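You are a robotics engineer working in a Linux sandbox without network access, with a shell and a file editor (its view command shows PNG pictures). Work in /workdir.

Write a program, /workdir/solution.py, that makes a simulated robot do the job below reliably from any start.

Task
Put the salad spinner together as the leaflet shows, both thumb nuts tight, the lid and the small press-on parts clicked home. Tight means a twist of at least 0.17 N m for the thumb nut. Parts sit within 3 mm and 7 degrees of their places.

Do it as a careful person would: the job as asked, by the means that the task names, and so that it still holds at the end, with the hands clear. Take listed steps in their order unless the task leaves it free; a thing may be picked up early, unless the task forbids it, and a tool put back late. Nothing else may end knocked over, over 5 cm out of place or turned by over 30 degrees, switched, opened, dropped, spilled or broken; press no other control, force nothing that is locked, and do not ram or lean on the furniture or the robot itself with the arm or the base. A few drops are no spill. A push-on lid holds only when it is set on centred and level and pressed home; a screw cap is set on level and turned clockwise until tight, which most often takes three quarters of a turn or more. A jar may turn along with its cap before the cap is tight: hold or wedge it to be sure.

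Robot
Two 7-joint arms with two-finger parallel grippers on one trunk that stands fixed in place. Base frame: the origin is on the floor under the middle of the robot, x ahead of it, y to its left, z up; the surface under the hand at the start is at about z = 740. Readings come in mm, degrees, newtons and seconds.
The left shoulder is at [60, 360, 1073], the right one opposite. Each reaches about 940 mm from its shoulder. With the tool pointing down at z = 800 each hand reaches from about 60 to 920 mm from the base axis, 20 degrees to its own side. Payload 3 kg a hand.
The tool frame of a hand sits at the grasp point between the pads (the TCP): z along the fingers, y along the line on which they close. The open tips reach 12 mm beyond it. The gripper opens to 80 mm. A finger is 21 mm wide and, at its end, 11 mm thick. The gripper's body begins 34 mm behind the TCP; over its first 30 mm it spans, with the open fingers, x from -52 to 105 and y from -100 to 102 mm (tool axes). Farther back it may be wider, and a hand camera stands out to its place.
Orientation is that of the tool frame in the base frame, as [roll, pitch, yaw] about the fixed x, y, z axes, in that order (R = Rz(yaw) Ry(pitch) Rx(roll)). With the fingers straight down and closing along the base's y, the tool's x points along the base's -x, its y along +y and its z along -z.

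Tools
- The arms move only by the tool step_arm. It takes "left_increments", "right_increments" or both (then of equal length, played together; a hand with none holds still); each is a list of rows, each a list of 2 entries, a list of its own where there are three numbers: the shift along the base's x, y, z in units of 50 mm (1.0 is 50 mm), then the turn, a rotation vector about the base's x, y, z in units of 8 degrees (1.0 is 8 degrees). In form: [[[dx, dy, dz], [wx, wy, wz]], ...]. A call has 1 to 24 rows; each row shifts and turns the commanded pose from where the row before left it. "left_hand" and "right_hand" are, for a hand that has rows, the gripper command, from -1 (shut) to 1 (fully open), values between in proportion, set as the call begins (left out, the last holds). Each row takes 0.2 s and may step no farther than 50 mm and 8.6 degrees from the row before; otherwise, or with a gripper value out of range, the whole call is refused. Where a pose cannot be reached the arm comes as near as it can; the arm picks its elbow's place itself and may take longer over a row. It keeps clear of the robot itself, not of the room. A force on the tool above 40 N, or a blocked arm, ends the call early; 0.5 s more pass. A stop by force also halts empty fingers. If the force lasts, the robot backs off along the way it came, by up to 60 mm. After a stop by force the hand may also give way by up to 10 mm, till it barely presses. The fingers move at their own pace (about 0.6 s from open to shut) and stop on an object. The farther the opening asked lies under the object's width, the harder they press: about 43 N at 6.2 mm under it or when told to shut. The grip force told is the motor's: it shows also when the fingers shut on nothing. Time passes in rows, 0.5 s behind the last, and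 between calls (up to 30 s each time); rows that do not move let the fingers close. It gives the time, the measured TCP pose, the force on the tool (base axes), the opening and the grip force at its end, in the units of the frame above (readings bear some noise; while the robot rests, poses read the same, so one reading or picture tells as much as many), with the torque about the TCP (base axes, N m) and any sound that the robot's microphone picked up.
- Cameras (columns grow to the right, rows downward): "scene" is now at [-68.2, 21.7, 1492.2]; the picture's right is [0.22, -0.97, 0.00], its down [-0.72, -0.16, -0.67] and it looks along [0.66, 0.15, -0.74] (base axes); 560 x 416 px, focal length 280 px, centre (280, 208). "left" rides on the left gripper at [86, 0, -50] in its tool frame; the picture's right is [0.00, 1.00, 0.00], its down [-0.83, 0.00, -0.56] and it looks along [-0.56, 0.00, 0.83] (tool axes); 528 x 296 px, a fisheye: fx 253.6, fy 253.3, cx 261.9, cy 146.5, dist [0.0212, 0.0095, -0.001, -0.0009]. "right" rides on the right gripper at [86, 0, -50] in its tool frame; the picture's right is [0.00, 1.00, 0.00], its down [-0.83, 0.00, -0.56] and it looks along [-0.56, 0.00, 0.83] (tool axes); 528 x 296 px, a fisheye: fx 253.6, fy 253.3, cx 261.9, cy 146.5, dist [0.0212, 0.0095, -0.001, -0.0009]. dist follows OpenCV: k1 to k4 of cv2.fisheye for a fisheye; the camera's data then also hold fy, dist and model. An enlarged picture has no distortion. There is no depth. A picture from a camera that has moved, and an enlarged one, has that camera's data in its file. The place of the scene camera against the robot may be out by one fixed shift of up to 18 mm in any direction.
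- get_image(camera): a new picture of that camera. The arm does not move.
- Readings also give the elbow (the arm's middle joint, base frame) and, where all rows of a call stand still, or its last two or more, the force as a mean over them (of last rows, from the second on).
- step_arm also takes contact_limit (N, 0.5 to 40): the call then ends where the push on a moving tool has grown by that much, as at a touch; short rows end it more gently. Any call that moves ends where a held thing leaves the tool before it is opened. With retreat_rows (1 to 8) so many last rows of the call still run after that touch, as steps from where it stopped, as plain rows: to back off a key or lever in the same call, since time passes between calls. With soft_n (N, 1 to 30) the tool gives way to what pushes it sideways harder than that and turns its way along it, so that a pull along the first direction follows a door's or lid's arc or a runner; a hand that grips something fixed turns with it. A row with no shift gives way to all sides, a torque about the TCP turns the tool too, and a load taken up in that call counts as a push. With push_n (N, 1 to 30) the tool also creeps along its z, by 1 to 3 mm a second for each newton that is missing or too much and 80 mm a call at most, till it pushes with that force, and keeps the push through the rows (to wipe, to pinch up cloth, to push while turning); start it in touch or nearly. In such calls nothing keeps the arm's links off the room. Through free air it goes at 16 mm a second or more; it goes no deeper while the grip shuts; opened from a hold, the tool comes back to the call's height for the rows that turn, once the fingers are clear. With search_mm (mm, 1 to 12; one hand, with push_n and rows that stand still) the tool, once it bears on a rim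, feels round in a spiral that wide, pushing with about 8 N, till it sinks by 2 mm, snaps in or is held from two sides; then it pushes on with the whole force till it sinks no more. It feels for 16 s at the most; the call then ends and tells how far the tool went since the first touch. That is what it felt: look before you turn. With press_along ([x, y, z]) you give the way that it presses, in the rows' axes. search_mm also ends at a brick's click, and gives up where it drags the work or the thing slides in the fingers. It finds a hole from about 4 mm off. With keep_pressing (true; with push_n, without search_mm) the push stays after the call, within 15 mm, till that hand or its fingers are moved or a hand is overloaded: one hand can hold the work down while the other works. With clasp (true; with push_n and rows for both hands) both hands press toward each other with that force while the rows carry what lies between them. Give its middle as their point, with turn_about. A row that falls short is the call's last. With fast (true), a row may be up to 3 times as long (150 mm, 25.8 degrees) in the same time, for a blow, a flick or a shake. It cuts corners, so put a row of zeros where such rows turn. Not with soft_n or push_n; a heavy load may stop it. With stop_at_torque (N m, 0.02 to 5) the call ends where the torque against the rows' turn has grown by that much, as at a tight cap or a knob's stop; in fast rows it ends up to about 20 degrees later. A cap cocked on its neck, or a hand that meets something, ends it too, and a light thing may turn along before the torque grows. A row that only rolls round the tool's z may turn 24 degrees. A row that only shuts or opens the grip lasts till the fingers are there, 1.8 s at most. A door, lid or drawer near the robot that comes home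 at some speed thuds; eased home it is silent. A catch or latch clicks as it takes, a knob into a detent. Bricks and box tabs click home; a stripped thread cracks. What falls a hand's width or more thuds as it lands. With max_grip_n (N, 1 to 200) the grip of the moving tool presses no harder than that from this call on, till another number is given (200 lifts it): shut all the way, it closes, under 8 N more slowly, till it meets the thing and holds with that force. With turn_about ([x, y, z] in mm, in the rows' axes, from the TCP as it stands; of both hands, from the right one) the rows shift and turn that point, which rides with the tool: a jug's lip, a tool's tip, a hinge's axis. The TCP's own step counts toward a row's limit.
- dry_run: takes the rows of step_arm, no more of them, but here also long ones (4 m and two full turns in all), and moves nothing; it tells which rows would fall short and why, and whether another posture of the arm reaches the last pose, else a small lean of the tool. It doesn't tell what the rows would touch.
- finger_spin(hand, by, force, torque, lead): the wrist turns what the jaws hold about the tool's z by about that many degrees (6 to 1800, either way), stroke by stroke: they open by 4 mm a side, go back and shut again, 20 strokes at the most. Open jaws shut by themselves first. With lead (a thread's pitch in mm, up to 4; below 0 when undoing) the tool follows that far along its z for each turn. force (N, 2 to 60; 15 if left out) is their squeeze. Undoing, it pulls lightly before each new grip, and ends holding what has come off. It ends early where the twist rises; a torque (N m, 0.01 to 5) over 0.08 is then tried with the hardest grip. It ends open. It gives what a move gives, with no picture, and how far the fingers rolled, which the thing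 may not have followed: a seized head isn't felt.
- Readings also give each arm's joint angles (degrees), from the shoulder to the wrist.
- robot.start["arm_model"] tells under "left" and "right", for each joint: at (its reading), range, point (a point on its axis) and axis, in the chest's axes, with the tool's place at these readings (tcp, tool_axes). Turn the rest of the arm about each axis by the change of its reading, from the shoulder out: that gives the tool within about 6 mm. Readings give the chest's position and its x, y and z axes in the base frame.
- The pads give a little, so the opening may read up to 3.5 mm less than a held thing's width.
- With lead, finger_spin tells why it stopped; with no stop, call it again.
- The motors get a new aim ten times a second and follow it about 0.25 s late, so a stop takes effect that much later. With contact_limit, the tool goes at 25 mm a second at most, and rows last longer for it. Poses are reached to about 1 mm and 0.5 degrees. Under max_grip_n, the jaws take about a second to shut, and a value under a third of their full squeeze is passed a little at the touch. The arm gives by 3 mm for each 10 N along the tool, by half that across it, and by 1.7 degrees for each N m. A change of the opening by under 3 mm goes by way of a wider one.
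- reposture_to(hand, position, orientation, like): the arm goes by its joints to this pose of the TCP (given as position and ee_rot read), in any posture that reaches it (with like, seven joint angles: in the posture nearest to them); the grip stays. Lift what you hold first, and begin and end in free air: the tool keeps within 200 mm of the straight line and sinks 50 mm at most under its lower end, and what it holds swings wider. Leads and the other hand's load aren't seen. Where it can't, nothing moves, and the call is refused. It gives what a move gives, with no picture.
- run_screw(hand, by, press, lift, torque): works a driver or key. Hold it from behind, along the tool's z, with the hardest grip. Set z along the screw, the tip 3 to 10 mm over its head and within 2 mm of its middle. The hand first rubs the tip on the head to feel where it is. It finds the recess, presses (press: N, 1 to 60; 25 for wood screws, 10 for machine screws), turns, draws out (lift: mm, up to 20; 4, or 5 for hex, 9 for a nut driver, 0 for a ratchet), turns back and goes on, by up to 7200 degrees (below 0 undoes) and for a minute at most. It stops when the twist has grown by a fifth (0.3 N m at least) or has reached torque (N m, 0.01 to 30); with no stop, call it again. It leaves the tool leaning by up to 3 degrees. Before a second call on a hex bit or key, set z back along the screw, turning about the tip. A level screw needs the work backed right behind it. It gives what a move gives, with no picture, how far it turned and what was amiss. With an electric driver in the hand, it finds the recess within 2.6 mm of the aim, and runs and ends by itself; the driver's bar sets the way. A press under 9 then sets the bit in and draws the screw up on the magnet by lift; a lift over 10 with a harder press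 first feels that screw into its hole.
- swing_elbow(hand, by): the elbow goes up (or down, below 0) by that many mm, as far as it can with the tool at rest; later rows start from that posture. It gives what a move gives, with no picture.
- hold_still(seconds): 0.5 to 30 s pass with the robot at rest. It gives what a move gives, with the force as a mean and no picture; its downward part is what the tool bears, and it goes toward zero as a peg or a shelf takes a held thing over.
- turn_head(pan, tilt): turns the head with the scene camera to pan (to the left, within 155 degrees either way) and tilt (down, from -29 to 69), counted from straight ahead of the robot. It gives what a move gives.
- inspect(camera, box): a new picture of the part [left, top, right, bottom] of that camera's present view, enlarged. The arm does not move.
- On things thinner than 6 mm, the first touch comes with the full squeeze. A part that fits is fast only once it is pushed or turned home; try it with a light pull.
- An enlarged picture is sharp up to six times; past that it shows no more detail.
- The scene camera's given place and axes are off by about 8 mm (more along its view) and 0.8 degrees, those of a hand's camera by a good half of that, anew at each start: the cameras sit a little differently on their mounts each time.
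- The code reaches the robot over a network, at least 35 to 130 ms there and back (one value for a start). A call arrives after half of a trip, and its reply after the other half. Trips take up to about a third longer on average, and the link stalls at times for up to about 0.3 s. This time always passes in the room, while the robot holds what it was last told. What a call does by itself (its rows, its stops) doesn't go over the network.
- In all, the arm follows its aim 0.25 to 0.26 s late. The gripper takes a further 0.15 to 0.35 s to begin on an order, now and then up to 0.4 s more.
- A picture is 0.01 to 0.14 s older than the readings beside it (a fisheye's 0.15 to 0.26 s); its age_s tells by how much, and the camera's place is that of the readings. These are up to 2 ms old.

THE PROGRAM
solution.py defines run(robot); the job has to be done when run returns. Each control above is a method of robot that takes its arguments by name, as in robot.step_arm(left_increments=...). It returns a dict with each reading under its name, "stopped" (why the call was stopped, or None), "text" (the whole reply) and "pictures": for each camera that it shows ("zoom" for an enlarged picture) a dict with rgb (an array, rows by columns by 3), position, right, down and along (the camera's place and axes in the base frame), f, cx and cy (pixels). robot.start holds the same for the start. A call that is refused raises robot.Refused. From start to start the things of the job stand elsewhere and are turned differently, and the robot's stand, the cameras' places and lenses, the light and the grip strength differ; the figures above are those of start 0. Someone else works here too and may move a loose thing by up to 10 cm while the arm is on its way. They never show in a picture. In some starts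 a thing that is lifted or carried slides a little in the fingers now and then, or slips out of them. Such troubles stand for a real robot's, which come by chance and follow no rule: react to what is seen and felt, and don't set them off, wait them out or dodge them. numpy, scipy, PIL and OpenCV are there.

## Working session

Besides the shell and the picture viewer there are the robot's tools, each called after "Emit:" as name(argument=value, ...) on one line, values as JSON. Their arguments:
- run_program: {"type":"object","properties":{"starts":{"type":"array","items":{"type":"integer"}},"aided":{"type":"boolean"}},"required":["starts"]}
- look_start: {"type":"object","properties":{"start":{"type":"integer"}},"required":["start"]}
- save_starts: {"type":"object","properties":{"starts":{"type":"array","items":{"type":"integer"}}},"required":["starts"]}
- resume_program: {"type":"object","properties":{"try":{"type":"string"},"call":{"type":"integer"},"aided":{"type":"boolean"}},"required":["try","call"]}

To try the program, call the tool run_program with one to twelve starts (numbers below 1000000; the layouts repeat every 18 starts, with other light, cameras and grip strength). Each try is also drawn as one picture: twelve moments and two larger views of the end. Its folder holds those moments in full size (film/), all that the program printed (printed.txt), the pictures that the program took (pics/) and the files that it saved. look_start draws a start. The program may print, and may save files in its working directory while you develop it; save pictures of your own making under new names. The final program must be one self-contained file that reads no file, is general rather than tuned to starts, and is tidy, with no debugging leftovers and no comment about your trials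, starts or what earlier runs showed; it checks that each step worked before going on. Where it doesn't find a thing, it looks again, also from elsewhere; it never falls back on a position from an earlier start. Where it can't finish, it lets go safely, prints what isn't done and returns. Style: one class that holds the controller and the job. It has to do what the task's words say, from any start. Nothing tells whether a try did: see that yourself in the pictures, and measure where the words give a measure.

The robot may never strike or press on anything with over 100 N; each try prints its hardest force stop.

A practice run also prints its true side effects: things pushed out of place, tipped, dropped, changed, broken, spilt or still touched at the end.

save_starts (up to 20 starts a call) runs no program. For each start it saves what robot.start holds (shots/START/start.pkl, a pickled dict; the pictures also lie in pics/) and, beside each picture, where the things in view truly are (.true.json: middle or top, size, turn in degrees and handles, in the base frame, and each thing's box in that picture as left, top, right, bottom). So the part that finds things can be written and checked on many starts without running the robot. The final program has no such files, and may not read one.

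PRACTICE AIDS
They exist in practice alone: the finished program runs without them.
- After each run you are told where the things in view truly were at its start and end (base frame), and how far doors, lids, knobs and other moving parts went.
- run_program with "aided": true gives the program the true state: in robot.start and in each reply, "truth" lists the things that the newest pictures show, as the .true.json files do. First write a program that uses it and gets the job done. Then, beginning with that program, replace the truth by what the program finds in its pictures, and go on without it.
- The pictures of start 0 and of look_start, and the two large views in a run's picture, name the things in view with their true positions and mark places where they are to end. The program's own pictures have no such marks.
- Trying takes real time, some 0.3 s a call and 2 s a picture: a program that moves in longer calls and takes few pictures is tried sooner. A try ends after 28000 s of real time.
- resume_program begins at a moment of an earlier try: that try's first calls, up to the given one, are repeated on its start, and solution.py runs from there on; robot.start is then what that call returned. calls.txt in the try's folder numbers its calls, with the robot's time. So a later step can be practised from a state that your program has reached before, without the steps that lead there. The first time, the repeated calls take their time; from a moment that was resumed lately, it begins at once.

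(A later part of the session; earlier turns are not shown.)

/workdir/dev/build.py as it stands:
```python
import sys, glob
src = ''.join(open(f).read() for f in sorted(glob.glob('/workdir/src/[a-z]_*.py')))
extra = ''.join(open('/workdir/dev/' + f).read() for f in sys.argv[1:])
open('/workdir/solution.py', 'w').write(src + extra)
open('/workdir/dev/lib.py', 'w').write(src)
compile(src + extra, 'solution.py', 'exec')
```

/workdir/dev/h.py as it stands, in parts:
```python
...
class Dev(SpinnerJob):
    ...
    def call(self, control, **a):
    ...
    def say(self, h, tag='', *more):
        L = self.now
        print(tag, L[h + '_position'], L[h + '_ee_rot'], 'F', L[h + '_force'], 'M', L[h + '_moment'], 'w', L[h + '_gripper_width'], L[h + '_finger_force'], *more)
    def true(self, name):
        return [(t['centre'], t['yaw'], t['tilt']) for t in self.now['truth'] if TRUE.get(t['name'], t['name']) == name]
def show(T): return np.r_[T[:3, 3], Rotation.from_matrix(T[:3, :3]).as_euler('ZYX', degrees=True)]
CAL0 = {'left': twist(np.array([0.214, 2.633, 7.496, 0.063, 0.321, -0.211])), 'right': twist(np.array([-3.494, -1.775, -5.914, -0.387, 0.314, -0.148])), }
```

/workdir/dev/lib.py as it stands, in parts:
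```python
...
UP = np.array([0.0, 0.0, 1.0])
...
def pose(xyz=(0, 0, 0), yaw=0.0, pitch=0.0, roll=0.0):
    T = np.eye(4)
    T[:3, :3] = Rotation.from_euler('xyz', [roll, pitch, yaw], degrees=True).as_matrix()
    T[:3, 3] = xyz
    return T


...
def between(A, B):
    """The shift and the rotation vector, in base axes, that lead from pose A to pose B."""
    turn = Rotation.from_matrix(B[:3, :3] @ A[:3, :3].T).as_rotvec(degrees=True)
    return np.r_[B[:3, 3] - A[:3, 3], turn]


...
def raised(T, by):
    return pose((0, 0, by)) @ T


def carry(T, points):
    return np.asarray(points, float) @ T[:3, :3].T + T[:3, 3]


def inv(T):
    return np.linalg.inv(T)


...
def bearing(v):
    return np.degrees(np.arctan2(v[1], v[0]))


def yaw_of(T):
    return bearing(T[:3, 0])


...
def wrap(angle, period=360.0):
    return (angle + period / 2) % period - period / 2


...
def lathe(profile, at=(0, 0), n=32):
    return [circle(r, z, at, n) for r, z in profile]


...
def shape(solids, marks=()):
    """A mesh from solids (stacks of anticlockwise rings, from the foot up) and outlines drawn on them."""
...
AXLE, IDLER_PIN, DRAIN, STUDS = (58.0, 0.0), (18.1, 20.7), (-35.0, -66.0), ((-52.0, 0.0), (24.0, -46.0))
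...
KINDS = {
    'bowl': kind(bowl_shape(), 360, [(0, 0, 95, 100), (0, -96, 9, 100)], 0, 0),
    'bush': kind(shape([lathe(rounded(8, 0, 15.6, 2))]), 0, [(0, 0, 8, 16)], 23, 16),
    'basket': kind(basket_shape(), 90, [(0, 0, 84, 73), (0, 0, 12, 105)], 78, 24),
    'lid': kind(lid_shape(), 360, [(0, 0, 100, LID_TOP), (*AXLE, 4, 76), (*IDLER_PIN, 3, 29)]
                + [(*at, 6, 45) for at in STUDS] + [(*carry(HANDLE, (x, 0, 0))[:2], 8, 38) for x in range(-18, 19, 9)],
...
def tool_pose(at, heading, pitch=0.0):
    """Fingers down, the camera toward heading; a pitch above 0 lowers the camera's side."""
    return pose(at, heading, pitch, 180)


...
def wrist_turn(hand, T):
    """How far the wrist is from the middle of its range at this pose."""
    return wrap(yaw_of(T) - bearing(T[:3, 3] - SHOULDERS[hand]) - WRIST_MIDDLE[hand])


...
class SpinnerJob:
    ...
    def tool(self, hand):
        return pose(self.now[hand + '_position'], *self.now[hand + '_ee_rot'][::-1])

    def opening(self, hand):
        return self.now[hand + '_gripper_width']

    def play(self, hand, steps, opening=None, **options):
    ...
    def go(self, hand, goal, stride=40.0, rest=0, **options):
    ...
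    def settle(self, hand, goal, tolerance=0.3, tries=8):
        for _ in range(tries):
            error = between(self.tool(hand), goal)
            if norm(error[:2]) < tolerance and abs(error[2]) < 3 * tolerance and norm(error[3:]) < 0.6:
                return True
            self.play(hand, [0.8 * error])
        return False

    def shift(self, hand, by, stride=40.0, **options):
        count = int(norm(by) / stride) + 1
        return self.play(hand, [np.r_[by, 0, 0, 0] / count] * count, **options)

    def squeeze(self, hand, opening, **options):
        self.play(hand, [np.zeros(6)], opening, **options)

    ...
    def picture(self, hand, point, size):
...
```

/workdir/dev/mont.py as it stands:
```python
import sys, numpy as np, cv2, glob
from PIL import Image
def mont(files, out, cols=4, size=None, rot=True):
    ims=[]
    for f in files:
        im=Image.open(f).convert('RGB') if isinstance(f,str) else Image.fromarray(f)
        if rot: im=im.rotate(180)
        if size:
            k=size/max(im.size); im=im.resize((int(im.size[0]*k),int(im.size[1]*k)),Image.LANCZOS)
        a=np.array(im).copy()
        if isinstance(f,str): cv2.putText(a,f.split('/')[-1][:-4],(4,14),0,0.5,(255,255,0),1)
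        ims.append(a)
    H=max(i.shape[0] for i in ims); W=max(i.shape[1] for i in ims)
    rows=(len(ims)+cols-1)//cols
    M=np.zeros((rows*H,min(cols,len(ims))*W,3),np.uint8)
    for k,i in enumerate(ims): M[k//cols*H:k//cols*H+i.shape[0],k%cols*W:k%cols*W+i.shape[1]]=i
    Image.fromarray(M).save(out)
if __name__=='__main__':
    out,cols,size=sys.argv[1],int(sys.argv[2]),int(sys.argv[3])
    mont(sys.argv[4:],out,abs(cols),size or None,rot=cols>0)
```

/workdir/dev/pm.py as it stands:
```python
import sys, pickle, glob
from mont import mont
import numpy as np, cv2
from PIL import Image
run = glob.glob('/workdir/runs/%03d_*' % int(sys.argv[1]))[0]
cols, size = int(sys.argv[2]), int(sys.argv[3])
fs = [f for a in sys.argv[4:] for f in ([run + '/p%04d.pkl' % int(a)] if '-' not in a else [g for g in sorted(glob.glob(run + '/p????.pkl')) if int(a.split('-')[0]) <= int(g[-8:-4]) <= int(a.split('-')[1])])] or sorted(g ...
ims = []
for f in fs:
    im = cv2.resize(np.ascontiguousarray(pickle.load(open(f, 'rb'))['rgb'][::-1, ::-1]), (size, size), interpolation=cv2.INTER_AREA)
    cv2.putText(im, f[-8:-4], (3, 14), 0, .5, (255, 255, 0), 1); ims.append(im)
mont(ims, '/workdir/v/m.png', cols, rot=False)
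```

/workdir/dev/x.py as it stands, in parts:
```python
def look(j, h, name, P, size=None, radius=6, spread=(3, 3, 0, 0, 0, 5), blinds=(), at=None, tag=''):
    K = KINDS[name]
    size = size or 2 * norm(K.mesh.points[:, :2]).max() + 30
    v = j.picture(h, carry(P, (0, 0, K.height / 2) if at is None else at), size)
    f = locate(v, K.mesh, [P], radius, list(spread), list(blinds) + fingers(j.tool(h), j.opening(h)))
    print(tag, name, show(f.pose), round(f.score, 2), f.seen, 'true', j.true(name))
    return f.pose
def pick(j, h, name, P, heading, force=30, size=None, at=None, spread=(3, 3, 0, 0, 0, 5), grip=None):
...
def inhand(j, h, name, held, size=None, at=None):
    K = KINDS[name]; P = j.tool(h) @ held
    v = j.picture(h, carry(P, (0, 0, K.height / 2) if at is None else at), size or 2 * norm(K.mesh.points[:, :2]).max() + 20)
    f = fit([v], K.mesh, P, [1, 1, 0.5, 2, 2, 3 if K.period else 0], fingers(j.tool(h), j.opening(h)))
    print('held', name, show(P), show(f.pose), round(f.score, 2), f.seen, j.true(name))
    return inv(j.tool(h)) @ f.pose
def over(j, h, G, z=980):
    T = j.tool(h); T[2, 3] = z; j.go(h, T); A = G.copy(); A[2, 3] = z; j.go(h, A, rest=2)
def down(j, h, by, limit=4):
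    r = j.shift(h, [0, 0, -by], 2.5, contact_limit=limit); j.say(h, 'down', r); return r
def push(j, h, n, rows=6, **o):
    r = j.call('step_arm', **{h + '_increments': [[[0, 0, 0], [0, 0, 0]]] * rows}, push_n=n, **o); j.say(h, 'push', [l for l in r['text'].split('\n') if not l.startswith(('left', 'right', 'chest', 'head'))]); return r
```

Emit:
resume_program(try="010_start0", call=34, aided=true)

```text
start 0: the program ran to its end; ended at 83 s after 38 calls; force stops 0; side effects: spinner lid is still touched; picture: runs/013_start0/film.png
truly, at the start (base frame, mm): spinner bowl middle [566.0, 288.0, 790.0], turned 83.0 degrees; pivot bush middle [653.0, -65.0, 752.0], turned -131.0 degrees; spinner basket middle [757.0, 531.0, 792.0], turned -91.0 degrees; small gear middle [623.0, -221.0, 745.0], turned -13.0 degrees; idler gear middle [601.0, 114.0, 745.0], turned 67.0 degrees; large gear middle [660.0, 6.0, 768.0], turned -90.0 degrees; gear cover middle [745.0, -64.0, 758.0], turned -90.0 degrees; spinner crank middle [523.0, -245.0, 753.0], turned 53.0 degrees; spinner lid middle [541.0, 525.0, 778.0], turned 3.0 degrees; thumb nut middle [725.0, 136.0, 747.0], turned -64.0 degrees; thumb nut middle [483.0, 96.0, 747.0], turned 175.0 degrees; brake button middle [821.0, -114.0, 751.0], turned 180.0 degrees; drain stopper middle [478.0, 144.0, 751.0], turned 56.0 degrees; axle cap middle [455.0, -128.0, 746.0], turned 134.0 degrees; spinner grip middle [846.0, 8.0, 750.0], turned 94.0 degrees; gear tray middle [645.0, -64.0, 749.0], turned -90.0 degrees
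truly, at the end (base frame, mm): spinner bowl middle [566.0, 288.0, 790.0], turned 83.0 degrees; pivot bush middle [562.0, 289.0, 756.0], turned -135.0 degrees; spinner basket middle [563.0, 290.0, 802.0], turned -98.0 degrees; small gear middle [623.0, -221.0, 745.0], turned -13.0 degrees; idler gear middle [601.0, 114.0, 745.0], turned 67.0 degrees; large gear middle [660.0, 6.0, 768.0], turned -90.0 degrees; gear cover middle [745.0, -64.0, 758.0], turned -90.0 degrees; spinner crank middle [523.0, -245.0, 753.0], turned 53.0 degrees; spinner lid middle [563.0, 288.0, 935.0], turned 83.0 degrees; thumb nut middle [725.0, 136.0, 747.0], turned -64.0 degrees; thumb nut middle [483.0, 96.0, 747.0], turned 175.0 degrees; brake button middle [821.0, -114.0, 751.0], turned 180.0 degrees; drain stopper middle [478.0, 144.0, 751.0], turned 56.0 degrees; axle cap middle [455.0, -128.0, 746.0], turned 134.0 degrees; spinner grip middle [846.0, 8.0, 750.0], turned 94.0 degrees; red napkin middle [616.0, -596.0, 762.0]
 basket [757.21 530.89 740.   -91.25   0.     0.  ] 0.65 357 true [([757.0, 531.0, 792.0], -91.0, 0)]
gripped [757.0, 531.1, 818.7] [179.8, 0.1, 179.9] F [0.2, -0.1, 0.4] M [-0.03, -0.02, -0.03] w 23.1 27.3
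lifted [757.0, 531.6, 849.3] [179.9, 0.0, -180.0] F [0.0, -0.5, -1.4] M [0.01, 0.04, -0.02] w 23.1 27.2
held basket [563.7  288.06 886.8  -96.85  -0.1   -0.2 ] [563.55 288.59 886.73 -96.74  -0.02  -0.07] 0.64 299 [([563.0, 289.0, 938.0], -97.0, 0)]
[562.06 288.7  829.77 174.04  -0.03 179.88]
#17 step_arm [563.1, 289.8, 828.7] [179.9, -0.1, 173.8] F [0.6, -0.7, 0.1] M [0.0, 0.01, 0.02] w 23.1 27.8 {'stopped': 'stopped in row 10 (left hand): the force on the tool changed by as much as was asked'}
down [563.1, 289.8, 828.7] [179.9, -0.1, 173.8] F [0.6, -0.7, 0.1] M [0.0, 0.01, 0.02] w 23.1 27.8 False
push [563.5, 289.5, 828.5] [179.9, -0.2, 173.7] F [-1.7, 0.2, 6.3] M [0.02, 0.13, 0.0] w 23.1 27.1 ['clock: 59.6']
[([563.0, 290.0, 802.0], -98.0, 0)]
 basket [563.5  289.66 749.64 -97.71  -0.33  -0.16] 0.67 306 true [([563.0, 290.0, 802.0], -98.0, 0)]
 lid [541.45 524.93 740.     3.15   0.     0.  ] 0.83 389 true [([541.0, 525.0, 778.0], 3.0, 0)]
gripped [508.3, 583.3, 772.6] [-180.0, 0.1, 26.8] F [0.5, -1.2, -0.8] M [0.1, -0.05, -0.01] w 13.6 42.9
lifted [508.6, 582.9, 803.2] [-179.9, 0.1, 26.8] F [-0.2, -0.1, -1.5] M [0.09, 0.06, 0.01] w 13.6 43.1
[498.6  266.55 858.6  106.65   0.1  180.  ] -16.32517281816058
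held lid [563.12 289.3  896.93  82.75  -0.22  -0.01] [563.78 288.25 897.23  82.62  -0.25  -0.03] 0.83 315 [([563.0, 288.0, 935.0], 83.0, 0)]
```

```bash
cd /workdir && tail -2 runs/013_start0/calls.txt; cat > dev/e5.py <<'EOF'
def run(robot):
    j = Dev(robot); j.correction = CAL0; h = 'left'
    B = pose((561.9, 288.9, 740), 83)
    held = inhand(j, h, 'lid', inv(j.tool(h)) @ pose((563.78, 288.25, 897.23), 82.62, -0.25), 220)
    G = raised(B, 86) @ inv(held); print(show(G))
    j.go(h, raised(G, 34), 25); j.settle(h, raised(G, 32), 0.6, 4)
    j.picture(h, carry(B, (0, 0, 100)), 260)
    j.verbose = True
    for k in range(12):
        if not j.shift(h, [0, 0, -3.2], 2.5, contact_limit=5): break
    print(show(G), j.true('lid'), j.true('basket'), j.true('bowl'))
    j.picture(h, carry(B, (0, 0, 100)), 260)
    push(j, h, 10); print(j.true('lid'))
    push(j, h, 20); print(j.true('lid'))
    push(j, h, 30); print(j.true('lid'))
    j.picture(h, carry(B, (0, 0, 100)), 260)
    j.squeeze(h, 35); j.shift(h, [0, 0, 80]); j.call('hold_still', seconds=0.5)
    look(j, h, 'lid', raised(B, 86), 230, spread=(3, 3, 3, 3, 3, 5))
    j.call('inspect', camera='scene', box=[205, 150, 285, 230])
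EOF
python3 dev/build.py h.py x.py e5.py
```

```text
71 82.6 s step_arm
72 82.7 s inspect
```

Emit:
resume_program(try="013_start0", call=75, aided=true)

```text
refused: call: 1 to 72 in that try
```

Emit:
resume_program(try="013_start0", call=72, aided=true)

```text
start 0: the program ran to its end; ended at 108 s after 28 calls; force stops 0; side effects: none; picture: runs/014_start0/film.png
truly, at the start (base frame, mm): spinner bowl middle [566.0, 288.0, 790.0], turned 83.0 degrees; pivot bush middle [653.0, -65.0, 752.0], turned -131.0 degrees; spinner basket middle [757.0, 531.0, 792.0], turned -91.0 degrees; small gear middle [623.0, -221.0, 745.0], turned -13.0 degrees; idler gear middle [601.0, 114.0, 745.0], turned 67.0 degrees; large gear middle [660.0, 6.0, 768.0], turned -90.0 degrees; gear cover middle [745.0, -64.0, 758.0], turned -90.0 degrees; spinner crank middle [523.0, -245.0, 753.0], turned 53.0 degrees; spinner lid middle [541.0, 525.0, 778.0], turned 3.0 degrees; thumb nut middle [725.0, 136.0, 747.0], turned -64.0 degrees; thumb nut middle [483.0, 96.0, 747.0], turned 175.0 degrees; brake button middle [821.0, -114.0, 751.0], turned 180.0 degrees; drain stopper middle [478.0, 144.0, 751.0], turned 56.0 degrees; axle cap middle [455.0, -128.0, 746.0], turned 134.0 degrees; spinner grip middle [846.0, 8.0, 750.0], turned 94.0 degrees; gear tray middle [645.0, -64.0, 749.0], turned -90.0 degrees
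truly, at the end (base frame, mm): spinner bowl middle [567.0, 288.0, 790.0], turned 83.0 degrees; spinner basket middle [564.0, 289.0, 802.0], turned -98.0 degrees; small gear middle [623.0, -221.0, 745.0], turned -13.0 degrees; idler gear middle [601.0, 114.0, 745.0], turned 67.0 degrees; large gear middle [660.0, 6.0, 768.0], turned -90.0 degrees; gear cover middle [745.0, -64.0, 758.0], turned -90.0 degrees; spinner crank middle [523.0, -245.0, 753.0], turned 53.0 degrees; spinner lid middle [563.0, 289.0, 866.0], turned 83.0 degrees; thumb nut middle [725.0, 136.0, 747.0], turned -64.0 degrees; thumb nut middle [483.0, 96.0, 747.0], turned 175.0 degrees; brake button middle [821.0, -114.0, 751.0], turned 180.0 degrees; drain stopper middle [478.0, 144.0, 751.0], turned 56.0 degrees; axle cap middle [455.0, -128.0, 746.0], turned 134.0 degrees; spinner grip middle [846.0, 8.0, 750.0], turned 94.0 degrees; red napkin middle [616.0, -596.0, 762.0]; gear tray middle [645.0, -64.0, 749.0], turned -90.0 degrees
0.07, 0.01] w 13.5 43.1 
#11 step_arm [497.9, 267.3, 871.7] [-179.9, -0.3, 106.9] F [-0.5, -0.6, -1.6] M [-0.01, 0.09, 0.01] w 13.5 43.5 
#12 step_arm [497.9, 267.3, 868.9] [-179.9, -0.3, 106.9] F [0.6, -0.8, -1.3] M [-0.05, 0.08, -0.01] w 13.5 43.2 
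#13 step_arm [498.1, 267.2, 866.0] [-179.9, -0.3, 106.9] F [-0.6, 0.8, -2.5] M [-0.06, 0.12, 0.02] w 13.5 43.3 
#14 step_arm [498.2, 267.2, 862.5] [-180.0, -0.3, 106.9] F [0.4, 0.3, -1.5] M [-0.02, 0.03, -0.03] w 13.5 43.3 
#15 step_arm [498.9, 267.2, 860.9] [179.9, -0.1, 106.9] F [-0.2, -0.5, -0.3] M [-0.13, -0.04, 0.02] w 13.5 42.6 {'stopped': 'stopped in row 2 (left hand): the force on the tool changed by as much as was asked'}
[497.78 267.39 858.94 106.94   0.04 179.96] [([562.0, 289.0, 866.0], 83.0, 0)] [([563.0, 289.0, 802.0], -98.0, 0)] [([566.0, 288.0, 790.0], 83.0, 0)]
#16 inspect [498.9, 267.2, 860.9] [179.9, -0.1, 106.9] F [-0.2, -0.5, -0.3] M [-0.13, -0.04, 0.02] w 13.5 42.6 
#17 step_arm [499.0, 267.3, 860.5] [179.7, 0.0, 106.9] F [-3.2, -0.8, 9.7] M [-0.07, -0.01, -0.02] w 13.5 43.1 
push [499.0, 267.3, 860.5] [179.7, 0.0, 106.9] F [-3.2, -0.8, 9.7] M [-0.07, -0.01, -0.02] w 13.5 43.1 ['clock: 98.6']
[([562.0, 289.0, 865.0], 83.0, 0)]
#18 step_arm [498.9, 267.1, 859.7] [179.4, -0.1, 106.9] F [-4.5, -0.4, 18.8] M [-0.03, -0.11, 0.03] w 13.5 43.1 
push [498.9, 267.1, 859.7] [179.4, -0.1, 106.9] F [-4.5, -0.4, 18.8] M [-0.03, -0.11, 0.03] w 13.5 43.1 ['clock: 100.4']
[([562.0, 289.0, 865.0], 83.0, 1)]
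#19 step_arm [499.1, 267.0, 859.6] [179.4, -0.1, 106.9] F [-6.7, 1.2, 29.2] M [0.0, 0.02, 0.04] w 13.5 43.0 
push [499.1, 267.0, 859.6] [179.4, -0.1, 106.9] F [-6.7, 1.2, 29.2] M [0.0, 0.02, 0.04] w 13.5 43.0 ['clock: 102.1']
[([563.0, 288.0, 865.0], 83.0, 1)]
#20 inspect [499.1, 267.0, 859.6] [179.4, -0.1, 106.9] F [-6.7, 1.2, 29.2] M [0.0, 0.02, 0.04] w 13.5 43.0 
#21 step_arm [499.4, 267.1, 860.5] [179.5, -0.1, 107.0] F [1.0, -0.6, 0.3] M [0.02, 0.03, 0.0] w 34.4 0.1 
#22 step_arm [498.7, 267.9, 927.1] [180.0, -0.1, 106.9] F [1.0, 0.4, -0.5] M [-0.03, 0.02, -0.03] w 34.4 0.1 
#23 hold_still [498.7, 267.6, 927.0] [180.0, -0.1, 107.0] F [-0.6, -0.6, -1.2] M [0.0, -0.01, -0.01] w 34.4 0.1 
#24 inspect [498.7, 267.6, 927.0] [180.0, -0.1, 107.0] F [-0.6, -0.6, -1.2] M [0.0, -0.01, -0.01] w 34.4 0.1 
 lid [563.87 288.79 827.98  82.71  -0.01   0.02] 0.87 371 true [([563.0, 289.0, 866.0], 83.0, 0)]
#25 inspect [498.7, 267.6, 927.0] [180.0, -0.1, 107.0] F [-0.6, -0.6, -1.2] M [0.0, -0.01, -0.01] w 34.4 0.1
```

```bash
cd /workdir/dev && python3 pm.py 14 3 500; head -c 2500 ../runs/014_start0/printed.txt; tail -8 ../runs/014_start0/calls.txt
```

```text
held lid [563.78 288.25 897.23  82.62  -0.25   0.  ] [564.06 289.38 897.56  82.96  -0.38  -0.01] 0.83 325 [([563.0, 289.0, 935.0], 83.0, 0)]
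[497.78 267.39 858.94 106.94   0.04 179.96]
#6 step_arm [497.8, 267.2, 888.0] [-179.9, -0.3, 106.9] F [-0.4, 0.2, -1.9] M [-0.06, 0.08, -0.01] w 13.5 43.0 
#7 step_arm [497.5, 268.1, 884.5] [-179.9, -0.3, 106.9] F [0.7, -0.5, -1.0] M [-0.05, 0.07, 0.01] w 13.5 42.9 
#8 step_arm [497.9, 268.2, 881.7] [-179.9, -0.3, 106.9] F [0.2, -0.3, -2.0] M [-0.04, 0.05, -0.01] w 13.5 43.1 
#9 step_arm [498.1, 267.7, 878.5] [-179.9, -0.3, 106.9] F [-0.2, 0.4, -1.5] M [-0.02, 0.08, -0.02] w 13.5 42.5 
#10 step_arm [497.9, 267.3, 875.3] [-179.9, -0.3, 106.9] F [-0.5, 0.2, -1.8] M [-0.01, 0.07, 0.01] w 13.5 43.1 
#11 step_arm [497.9, 267.3, 871.7] [-179.9, -0.3, 106.9] F [-0.5, -0.6, -1.6] M [-0.01, 0.09, 0.01] w 13.5 43.5 
#12 step_arm [497.9, 267.3, 868.9] [-179.9, -0.3, 106.9] F [0.6, -0.8, -1.3] M [-0.05, 0.08, -0.01] w 13.5 43.2 
#13 step_arm [498.1, 267.2, 866.0] [-179.9, -0.3, 106.9] F [-0.6, 0.8, -2.5] M [-0.06, 0.12, 0.02] w 13.5 43.3 
#14 step_arm [498.2, 267.2, 862.5] [-180.0, -0.3, 106.9] F [0.4, 0.3, -1.5] M [-0.02, 0.03, -0.03] w 13.5 43.3 
#15 step_arm [498.9, 267.2, 860.9] [179.9, -0.1, 106.9] F [-0.2, -0.5, -0.3] M [-0.13, -0.04, 0.02] w 13.5 42.6 {'stopped': 'stopped in row 2 (left hand): the force on the tool changed by as much as was asked'}
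[497.78 267.39 858.94 106.94   0.04 179.96] [([562.0, 289.0, 866.0], 83.0, 0)] [([563.0, 289.0, 802.0], -98.0, 0)] [([566.0, 288.0, 790.0], 83.0, 0)]
#16 inspect [498.9, 267.2, 860.9] [179.9, -0.1, 106.9] F [-0.2, -0.5, -0.3] M [-0.13, -0.04, 0.02] w 13.5 42.6 
#17 step_arm [499.0, 267.3, 860.5] [179.7, 0.0, 106.9] F [-3.2, -0.8, 9.7] M [-0.07, -0.01, -0.02] w 13.5 43.1 
push [499.0, 267.3, 860.5] [179.7, 0.0, 106.9] F [-3.2, -0.8, 9.7] M [-0.07, -0.01, -0.02] w 13.5 43.1 ['clock: 98.6']
[([562.0, 289.0, 865.0], 83.0, 0)]
#18 step_arm [498.9, 267.1, 859.7] [179.4, -0.1, 106.9] F [-4.5, -0.4, 18.8] M [-0.03, -0.11, 0.03] w 13.5 43.1 
push [498.9, 267.1, 859.7] [179.4, -0.1, 106.9] F [-4.5, -0.4, 18.8] M [-0.03, -0.11, 0.03] w 13.5 43.1 ['clock: 100.4']
[([562.0, 289.0, 865.0], 83.0, 1)]
#19 step_arm [499.1, 267.0, 859.6] [179.4, -0.1, 106.9] F [-6.7, 1.2, 29.2] M [0.0, 0.02, 0.04] w 13.5 43.0 
push [499.1, 267.0, 859.6] [179.4, -0.1, 106.9] F [-6.7, 1.2, 29.2] M [0.0, 0.02, 0.04] w 13.5 43.0 ['clock: 102.1']
[([563.0, 288.0, 865.0], 83.0, 1)]
#20 inspect [499.1, 267.0, 859.6] [1793 100.4 s step_arm
94 102.1 s step_arm
95 102.2 s inspect
96 104.8 s step_arm
97 106.0 s step_arm
98 107.1 s hold_still
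99 107.2 s inspect
100 107.5 s inspect
```

View /workdir/v/m.png

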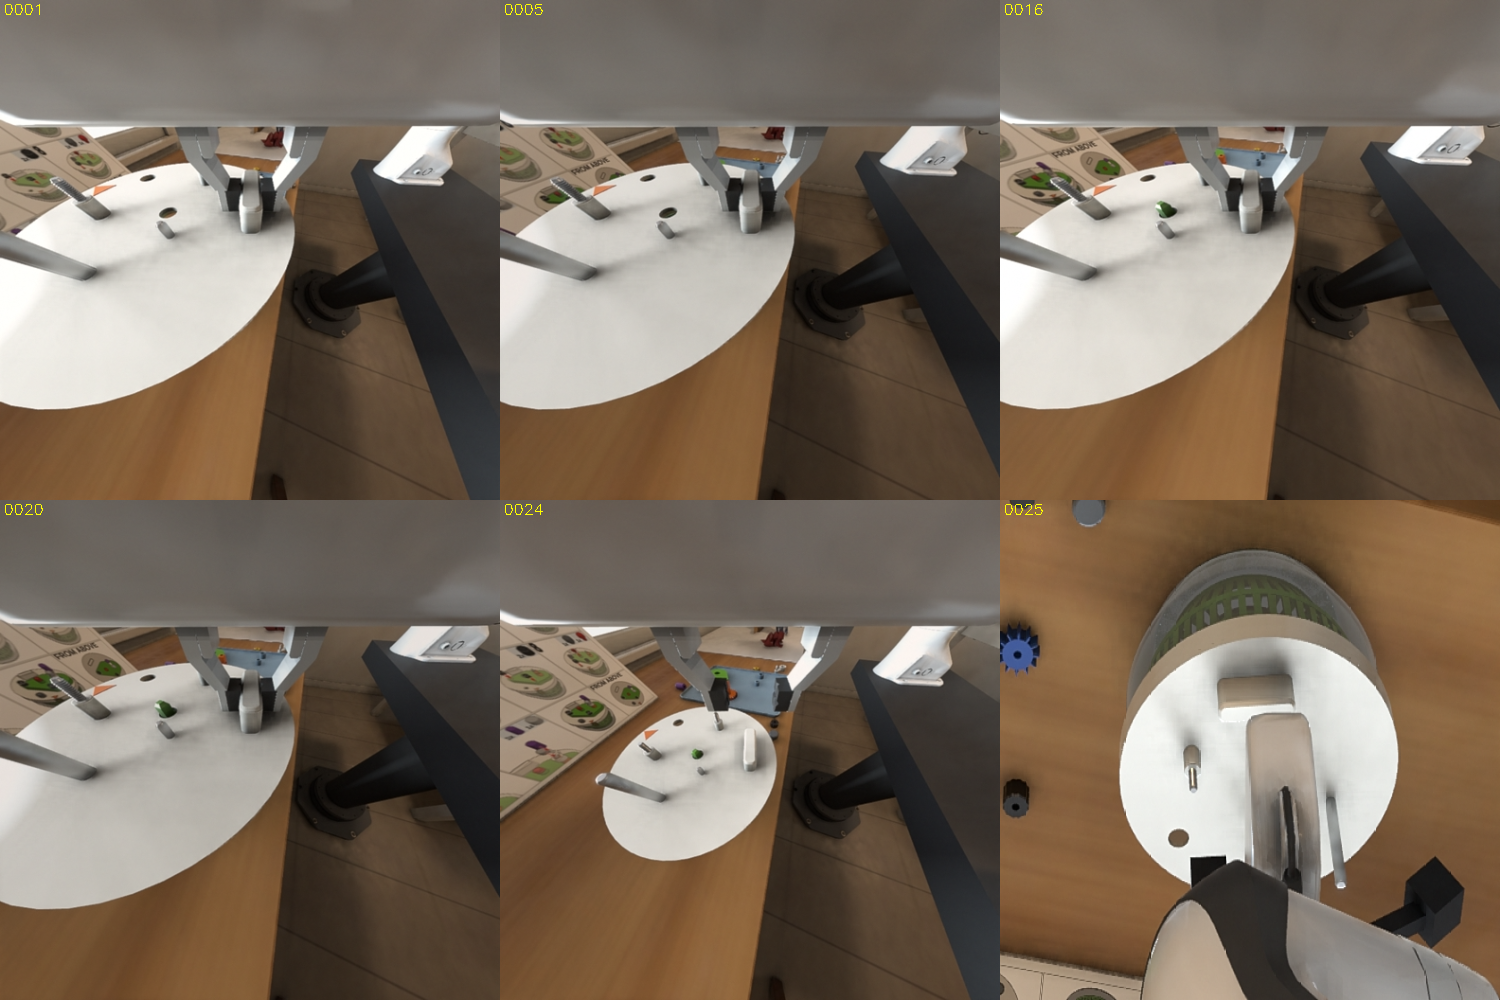

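View /workdir/v/leaf0.png

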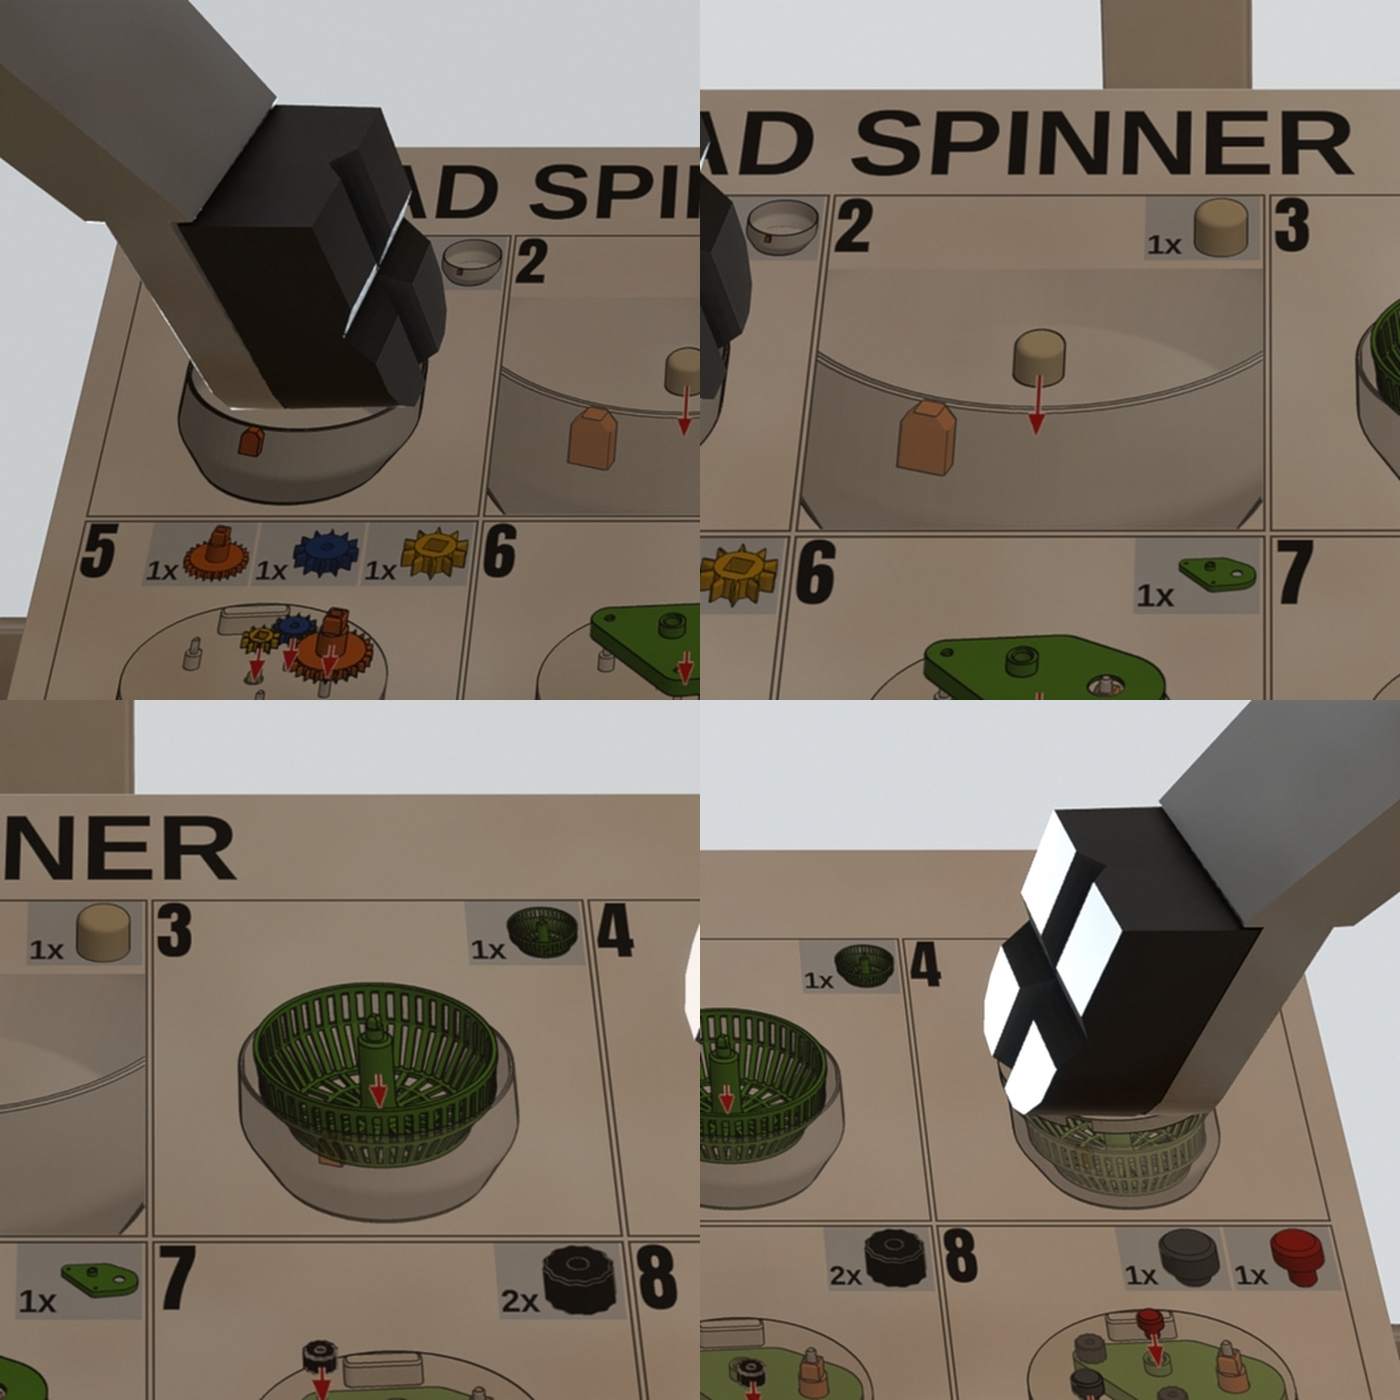

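```bash
cd /workdir && cat > dev/e6.py <<'EOF'
def run(robot):
    j = Dev(robot); j.correction = CAL0; h = 'left'
    L = pose((563.8, 288.8, 828), 82.7)
    G = tool_pose(carry(L, (-8, 0, 17.5 + 12)), 82.7 + 180)
    over(j, h, G, 950); j.squeeze(h, 24)
    j.go(h, raised(G, 8), 25)
    j.verbose = True
    down(j, h, 12)
    for n in (10, 20, 30):
        push(j, h, n); print(j.true('lid'))
    j.picture(h, carry(L, (0, 0, 20)), 80)
    j.shift(h, [0, 0, 80]); j.call('hold_still', seconds=0.5)
    look(j, h, 'lid', L, 230, spread=(3, 3, 3, 3, 3, 5))
EOF
python3 dev/build.py h.py x.py e6.py
```

```text
(no output)
```

Emit:
resume_program(try="014_start0", call=100, aided=true)

```text
start 0: the program ran to its end; ended at 126 s after 15 calls; force stops 0; side effects: none; picture: runs/015_start0/film.png
truly, at the start (base frame, mm): spinner bowl middle [566.0, 288.0, 790.0], turned 83.0 degrees; pivot bush middle [653.0, -65.0, 752.0], turned -131.0 degrees; spinner basket middle [757.0, 531.0, 792.0], turned -91.0 degrees; small gear middle [623.0, -221.0, 745.0], turned -13.0 degrees; idler gear middle [601.0, 114.0, 745.0], turned 67.0 degrees; large gear middle [660.0, 6.0, 768.0], turned -90.0 degrees; gear cover middle [745.0, -64.0, 758.0], turned -90.0 degrees; spinner crank middle [523.0, -245.0, 753.0], turned 53.0 degrees; spinner lid middle [541.0, 525.0, 778.0], turned 3.0 degrees; thumb nut middle [725.0, 136.0, 747.0], turned -64.0 degrees; thumb nut middle [483.0, 96.0, 747.0], turned 175.0 degrees; brake button middle [821.0, -114.0, 751.0], turned 180.0 degrees; drain stopper middle [478.0, 144.0, 751.0], turned 56.0 degrees; axle cap middle [455.0, -128.0, 746.0], turned 134.0 degrees; spinner grip middle [846.0, 8.0, 750.0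], turned 94.0 degrees; gear tray middle [645.0, -64.0, 749.0], turned -90.0 degrees
truly, at the end (base frame, mm): spinner bowl middle [567.0, 288.0, 790.0], turned 83.0 degrees; spinner basket middle [564.0, 289.0, 802.0], turned -98.0 degrees; small gear middle [623.0, -221.0, 745.0], turned -13.0 degrees; idler gear middle [601.0, 114.0, 745.0], turned 67.0 degrees; large gear middle [660.0, 6.0, 768.0], turned -90.0 degrees; gear cover middle [745.0, -64.0, 758.0], turned -90.0 degrees; spinner crank middle [523.0, -245.0, 753.0], turned 53.0 degrees; spinner lid middle [564.0, 289.0, 866.0], turned 83.0 degrees; thumb nut middle [725.0, 136.0, 747.0], turned -64.0 degrees; thumb nut middle [483.0, 96.0, 747.0], turned 175.0 degrees; brake button middle [821.0, -114.0, 751.0], turned 180.0 degrees; drain stopper middle [478.0, 144.0, 751.0], turned 56.0 degrees; axle cap middle [455.0, -128.0, 746.0], turned 134.0 degrees; spinner grip middle [846.0, 8.0, 750.0], turned 94.0 degrees; red napkin middle [616.0, -596.0, 762.0]; gear tray middle [645.0, -64.0, 749.0], turned -90.0 degrees
#5 step_arm [562.3, 282.3, 856.9] [180.0, -0.3, -97.2] F [-0.3, 0.4, -0.4] M [-0.03, 0.03, -0.01] w 23.8 0.1 {'stopped': 'stopped in row 5 (left hand): the force on the tool changed by as much as was asked', 'heard': 'snap'}
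down [562.3, 282.3, 856.9] [180.0, -0.3, -97.2] F [-0.3, 0.4, -0.4] M [-0.03, 0.03, -0.01] w 23.8 0.1 False
#6 step_arm [562.6, 282.1, 856.8] [180.0, -0.2, -97.2] F [-3.7, 0.4, 9.1] M [0.09, 0.11, 0.03] w 23.9 1.5 
push [562.6, 282.1, 856.8] [180.0, -0.2, -97.2] F [-3.7, 0.4, 9.1] M [0.09, 0.11, 0.03] w 23.9 1.5 ['clock: 119.9']
[([563.0, 289.0, 866.0], 83.0, 0)]
#7 step_arm [562.8, 282.1, 856.8] [180.0, -0.2, -97.2] F [-7.2, 1.6, 20.6] M [0.12, 0.19, 0.08] w 23.9 1.5 
push [562.8, 282.1, 856.8] [180.0, -0.2, -97.2] F [-7.2, 1.6, 20.6] M [0.12, 0.19, 0.08] w 23.9 1.5 ['clock: 121.7']
[([563.0, 289.0, 866.0], 83.0, 0)]
#8 step_arm [563.0, 281.9, 856.8] [-179.9, -0.2, -97.2] F [-10.3, 1.6, 29.6] M [0.11, 0.28, 0.06] w 23.9 1.3 
push [563.0, 281.9, 856.8] [-179.9, -0.2, -97.2] F [-10.3, 1.6, 29.6] M [0.11, 0.28, 0.06] w 23.9 1.3 ['clock: 123.5']
[([564.0, 289.0, 866.0], 83.0, 0)]
#9 inspect [563.0, 281.9, 856.8] [-179.9, -0.2, -97.2] F [-10.3, 1.6, 29.6] M [0.11, 0.28, 0.06] w 23.9 1.3 
#10 step_arm [561.9, 282.6, 923.4] [180.0, -0.3, -97.3] F [0.0, -0.2, -1.2] M [-0.04, 0.04, -0.01] w 23.6 0.0 
#11 hold_still [562.0, 282.5, 923.5] [180.0, -0.3, -97.2] F [0.3, 0.1, 1.2] M [0.03, -0.04, -0.03] w 23.6 0.1 
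#12 inspect [562.0, 282.5, 923.5] [180.0, -0.3, -97.2] F [0.3, 0.1, 1.2] M [0.03, -0.04, -0.03] w 23.6 0.1 
 lid [564.11 288.64 827.85  83.05  -0.07  -0.04] 0.88 371 true [([564.0, 289.0, 866.0], 83.0, 0)]
```

```bash
cd /workdir
ls shots/0 shots/0/pics; cd dev; python3 - <<'EOF'
import cv2, numpy as np
ims=[cv2.imread(f'/workdir/shots/{s}/pics/000_scene.png')[70:300,60:500] for s in range(18)]
rows=[np.hstack(ims[i:i+3]) for i in range(0,18,3)]
cv2.imwrite('/workdir/v/m.png', np.vstack(rows))
EOF
```

```text
shots/0:
pics
start.pkl

shots/0/pics:
000_left.json
000_left.png
000_left.true.json
000_right.json
000_right.png
000_right.true.json
000_scene.json
000_scene.png
000_scene.true.json
```

View /workdir/v/m.png

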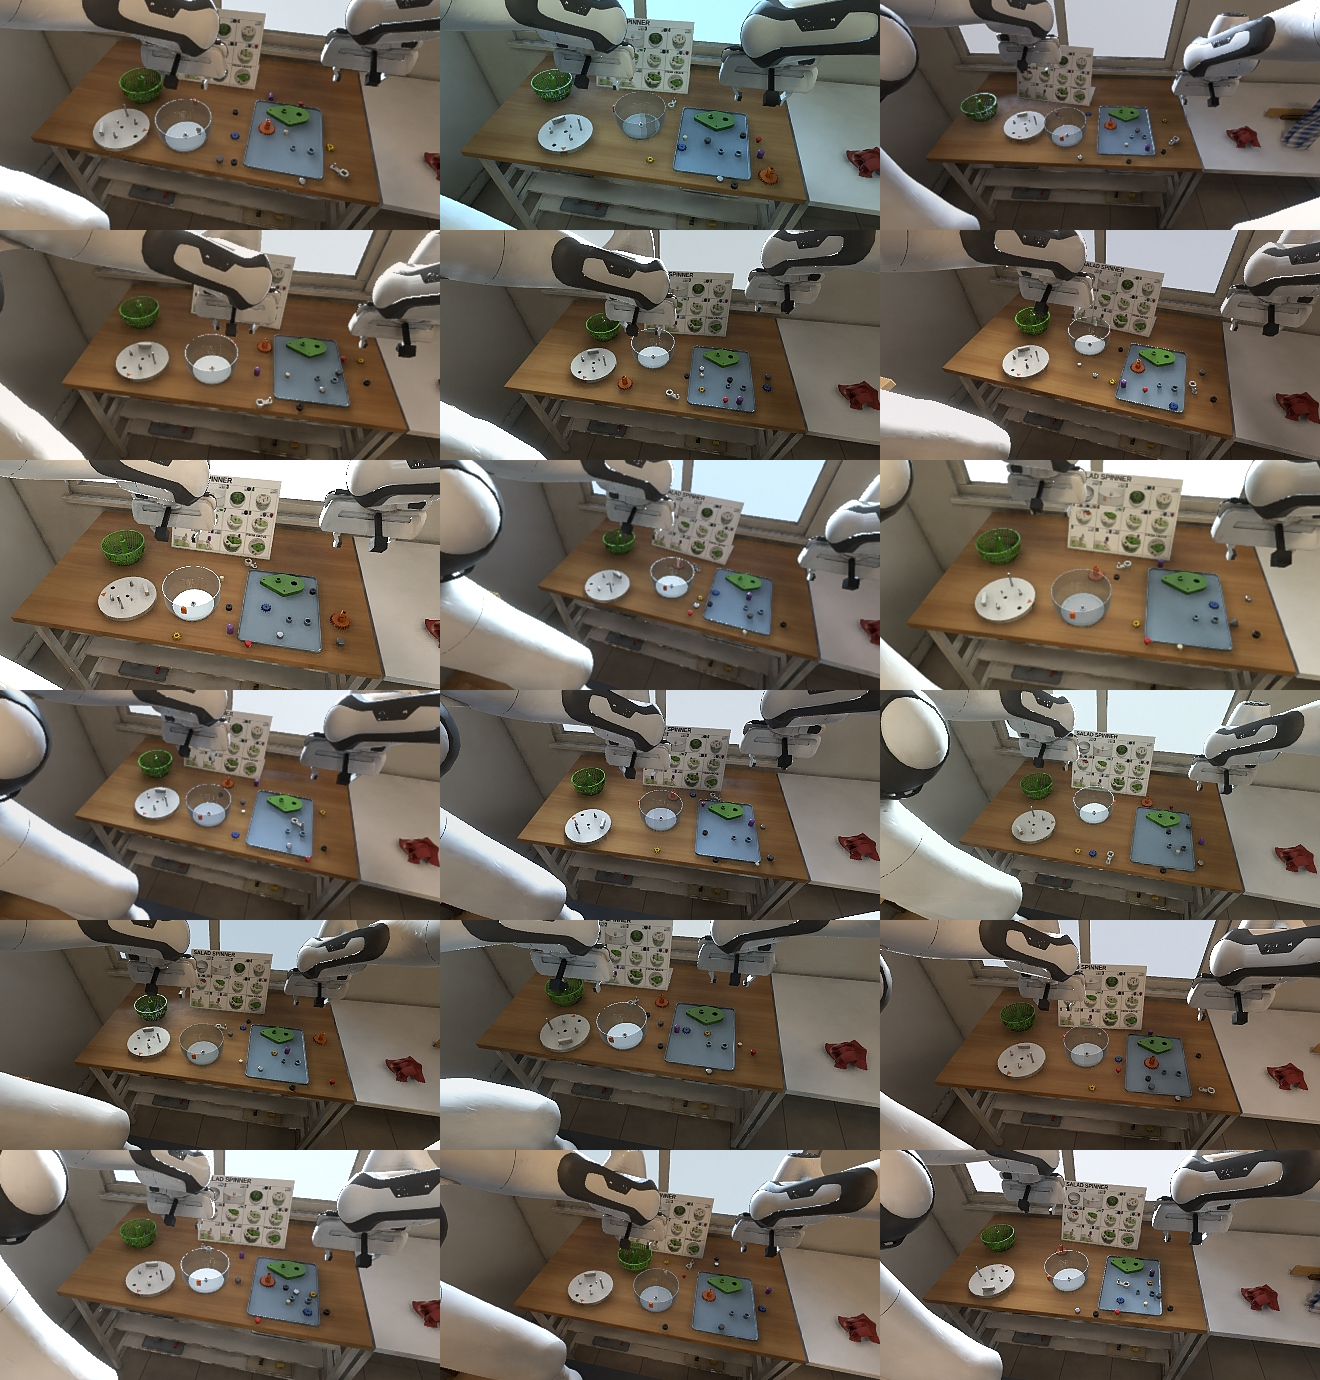

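```bash
cd /workdir && tail -1 runs/015_start0/calls.txt; cat >> dev/x.py <<'EOF'
PARK = {'left': tool_pose((400, 500, 1050), 180), 'right': tool_pose((400, -500, 1050), 180)}
def park(j, h):
    T = j.tool(h); T[2, 3] = 1000; j.go(h, T); j.go(h, PARK[h])
def relay(j, name, P, heading, spot, grip=None, **o):
    held = pick(j, 'right', name, P, heading, grip=grip, **o)
    Q = pose(spot, yaw_of(j.tool('right') @ held)); G = Q @ inv(held)
    over(j, 'right', G, 850); j.go('right', raised(G, 5), 25); down(j, 'right', 9, 3)
    j.squeeze('right', KINDS[name].width + 15); park(j, 'right'); return Q
def meshed(yaw_a, na, alpha, nb):
    a = (alpha - yaw_a) * na / 360
    return alpha + 180 - (0.5 - a) * 360 / nb
def nearest(yaw, period, want): return want + wrap(yaw - want, period)
def insert(j, h, name, held, Q, above, short=0):
    G = Q @ inv(held); over(j, h, G, 960); j.go(h, raised(G, above + 12), 30, rest=2)
    held = inhand(j, h, name, held)
    G = Q @ inv(held); print('goal', show(G), 'wrist', wrist_turn(h, G))
    j.settle(h, raised(G, above + 2), 0.5, 6); j.say(h, 'settled')
    j.picture(h, Q[:3, 3] + 8 * UP, 90)
    ok = down(j, h, above + 2 + 2 - short if not short else above + 2 - short)
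    print('short of goal', between(j.tool(h), G), j.true(name))
    j.picture(h, Q[:3, 3] + 8 * UP, 90)
    return G
def leave(j, h, name, Q, extra=8):
    j.squeeze(h, j.opening(h) + extra); j.shift(h, [0, 0, 60]); j.play(h, [np.zeros(6)] * 2, 60)
    return look(j, h, name, Q, spread=(2, 2, 3, 3, 3, 5), radius=3)
EOF
cat > dev/e7.py <<'EOF'
def run(robot):
    j = Dev(robot); j.correction = CAL0; h = 'left'
    L = pose((564.1, 288.6, 827.9), 83)
    S = pose((564, 289, 749.6), -98)
    j.go(h, tool_pose((564, 289, 920), 180), rest=2, opening=60)
    S = look(j, h, 'basket', S, 36, radius=3, at=(0, 0, 100), spread=(2, 2, 1, 0, 0, 5), blinds=[(shape([lathe([(100, 0), (100, 17.5)])]), L)])
    P = relay(j, 'small gear', pose((623, -221, 740), -13), -13 + 18 + 180, (653, -65, 744))
    held = pick(j, h, 'small gear', P, nearest(yaw_of(P) + 18, 36, 150))
    turn = yaw_of(inv(held))
    yaw = min((yaw_of(S) + 90 * k for k in range(4)), key=lambda y: abs(wrap(yaw_of(pose(yaw=y) @ inv(held)) - (83 + 195))))
    Q = pose((*S[:2, 3], 827.9 + 17.5), yaw)
    insert(j, h, 'small gear', held, Q, 9)
    Q1 = leave(j, h, 'small gear', Q)
    P = pose((601, 114, 740), 67)
    held = pick(j, h, 'idler gear', P, nearest(67, 30, 150), grip=(0, 0, 16.5))
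    y = meshed(yaw_of(Q1), 10, 83 + bearing(IDLER_PIN), 12)
    yaw = min((y + 30 * k for k in range(12)), key=lambda y: abs(wrap(yaw_of(pose(yaw=y) @ inv(held)) - (83 + 150))))
    Q = pose(carry(L, (*IDLER_PIN, 17.5)), yaw)
    insert(j, h, 'idler gear', held, Q, 11, short=7)
    Q2 = leave(j, h, 'idler gear', Q)
    P = pose((660, 6, 744), -90)
    held = pick(j, h, 'large gear', P, 180)
    y = meshed(yaw_of(Q2), 12, 83 + bearing(np.array(AXLE) - IDLER_PIN), 24)
    Q = pose(carry(L, (*AXLE, 17.5)), nearest(y, 15, -97))
    insert(j, h, 'large gear', held, Q, 58)
    Q3 = leave(j, h, 'large gear', Q)
    j.picture(h, carry(L, (25, 0, 20)), 150)
EOF
python3 dev/build.py h.py x.py e7.py
```

```text
115 125.9 s inspect
```

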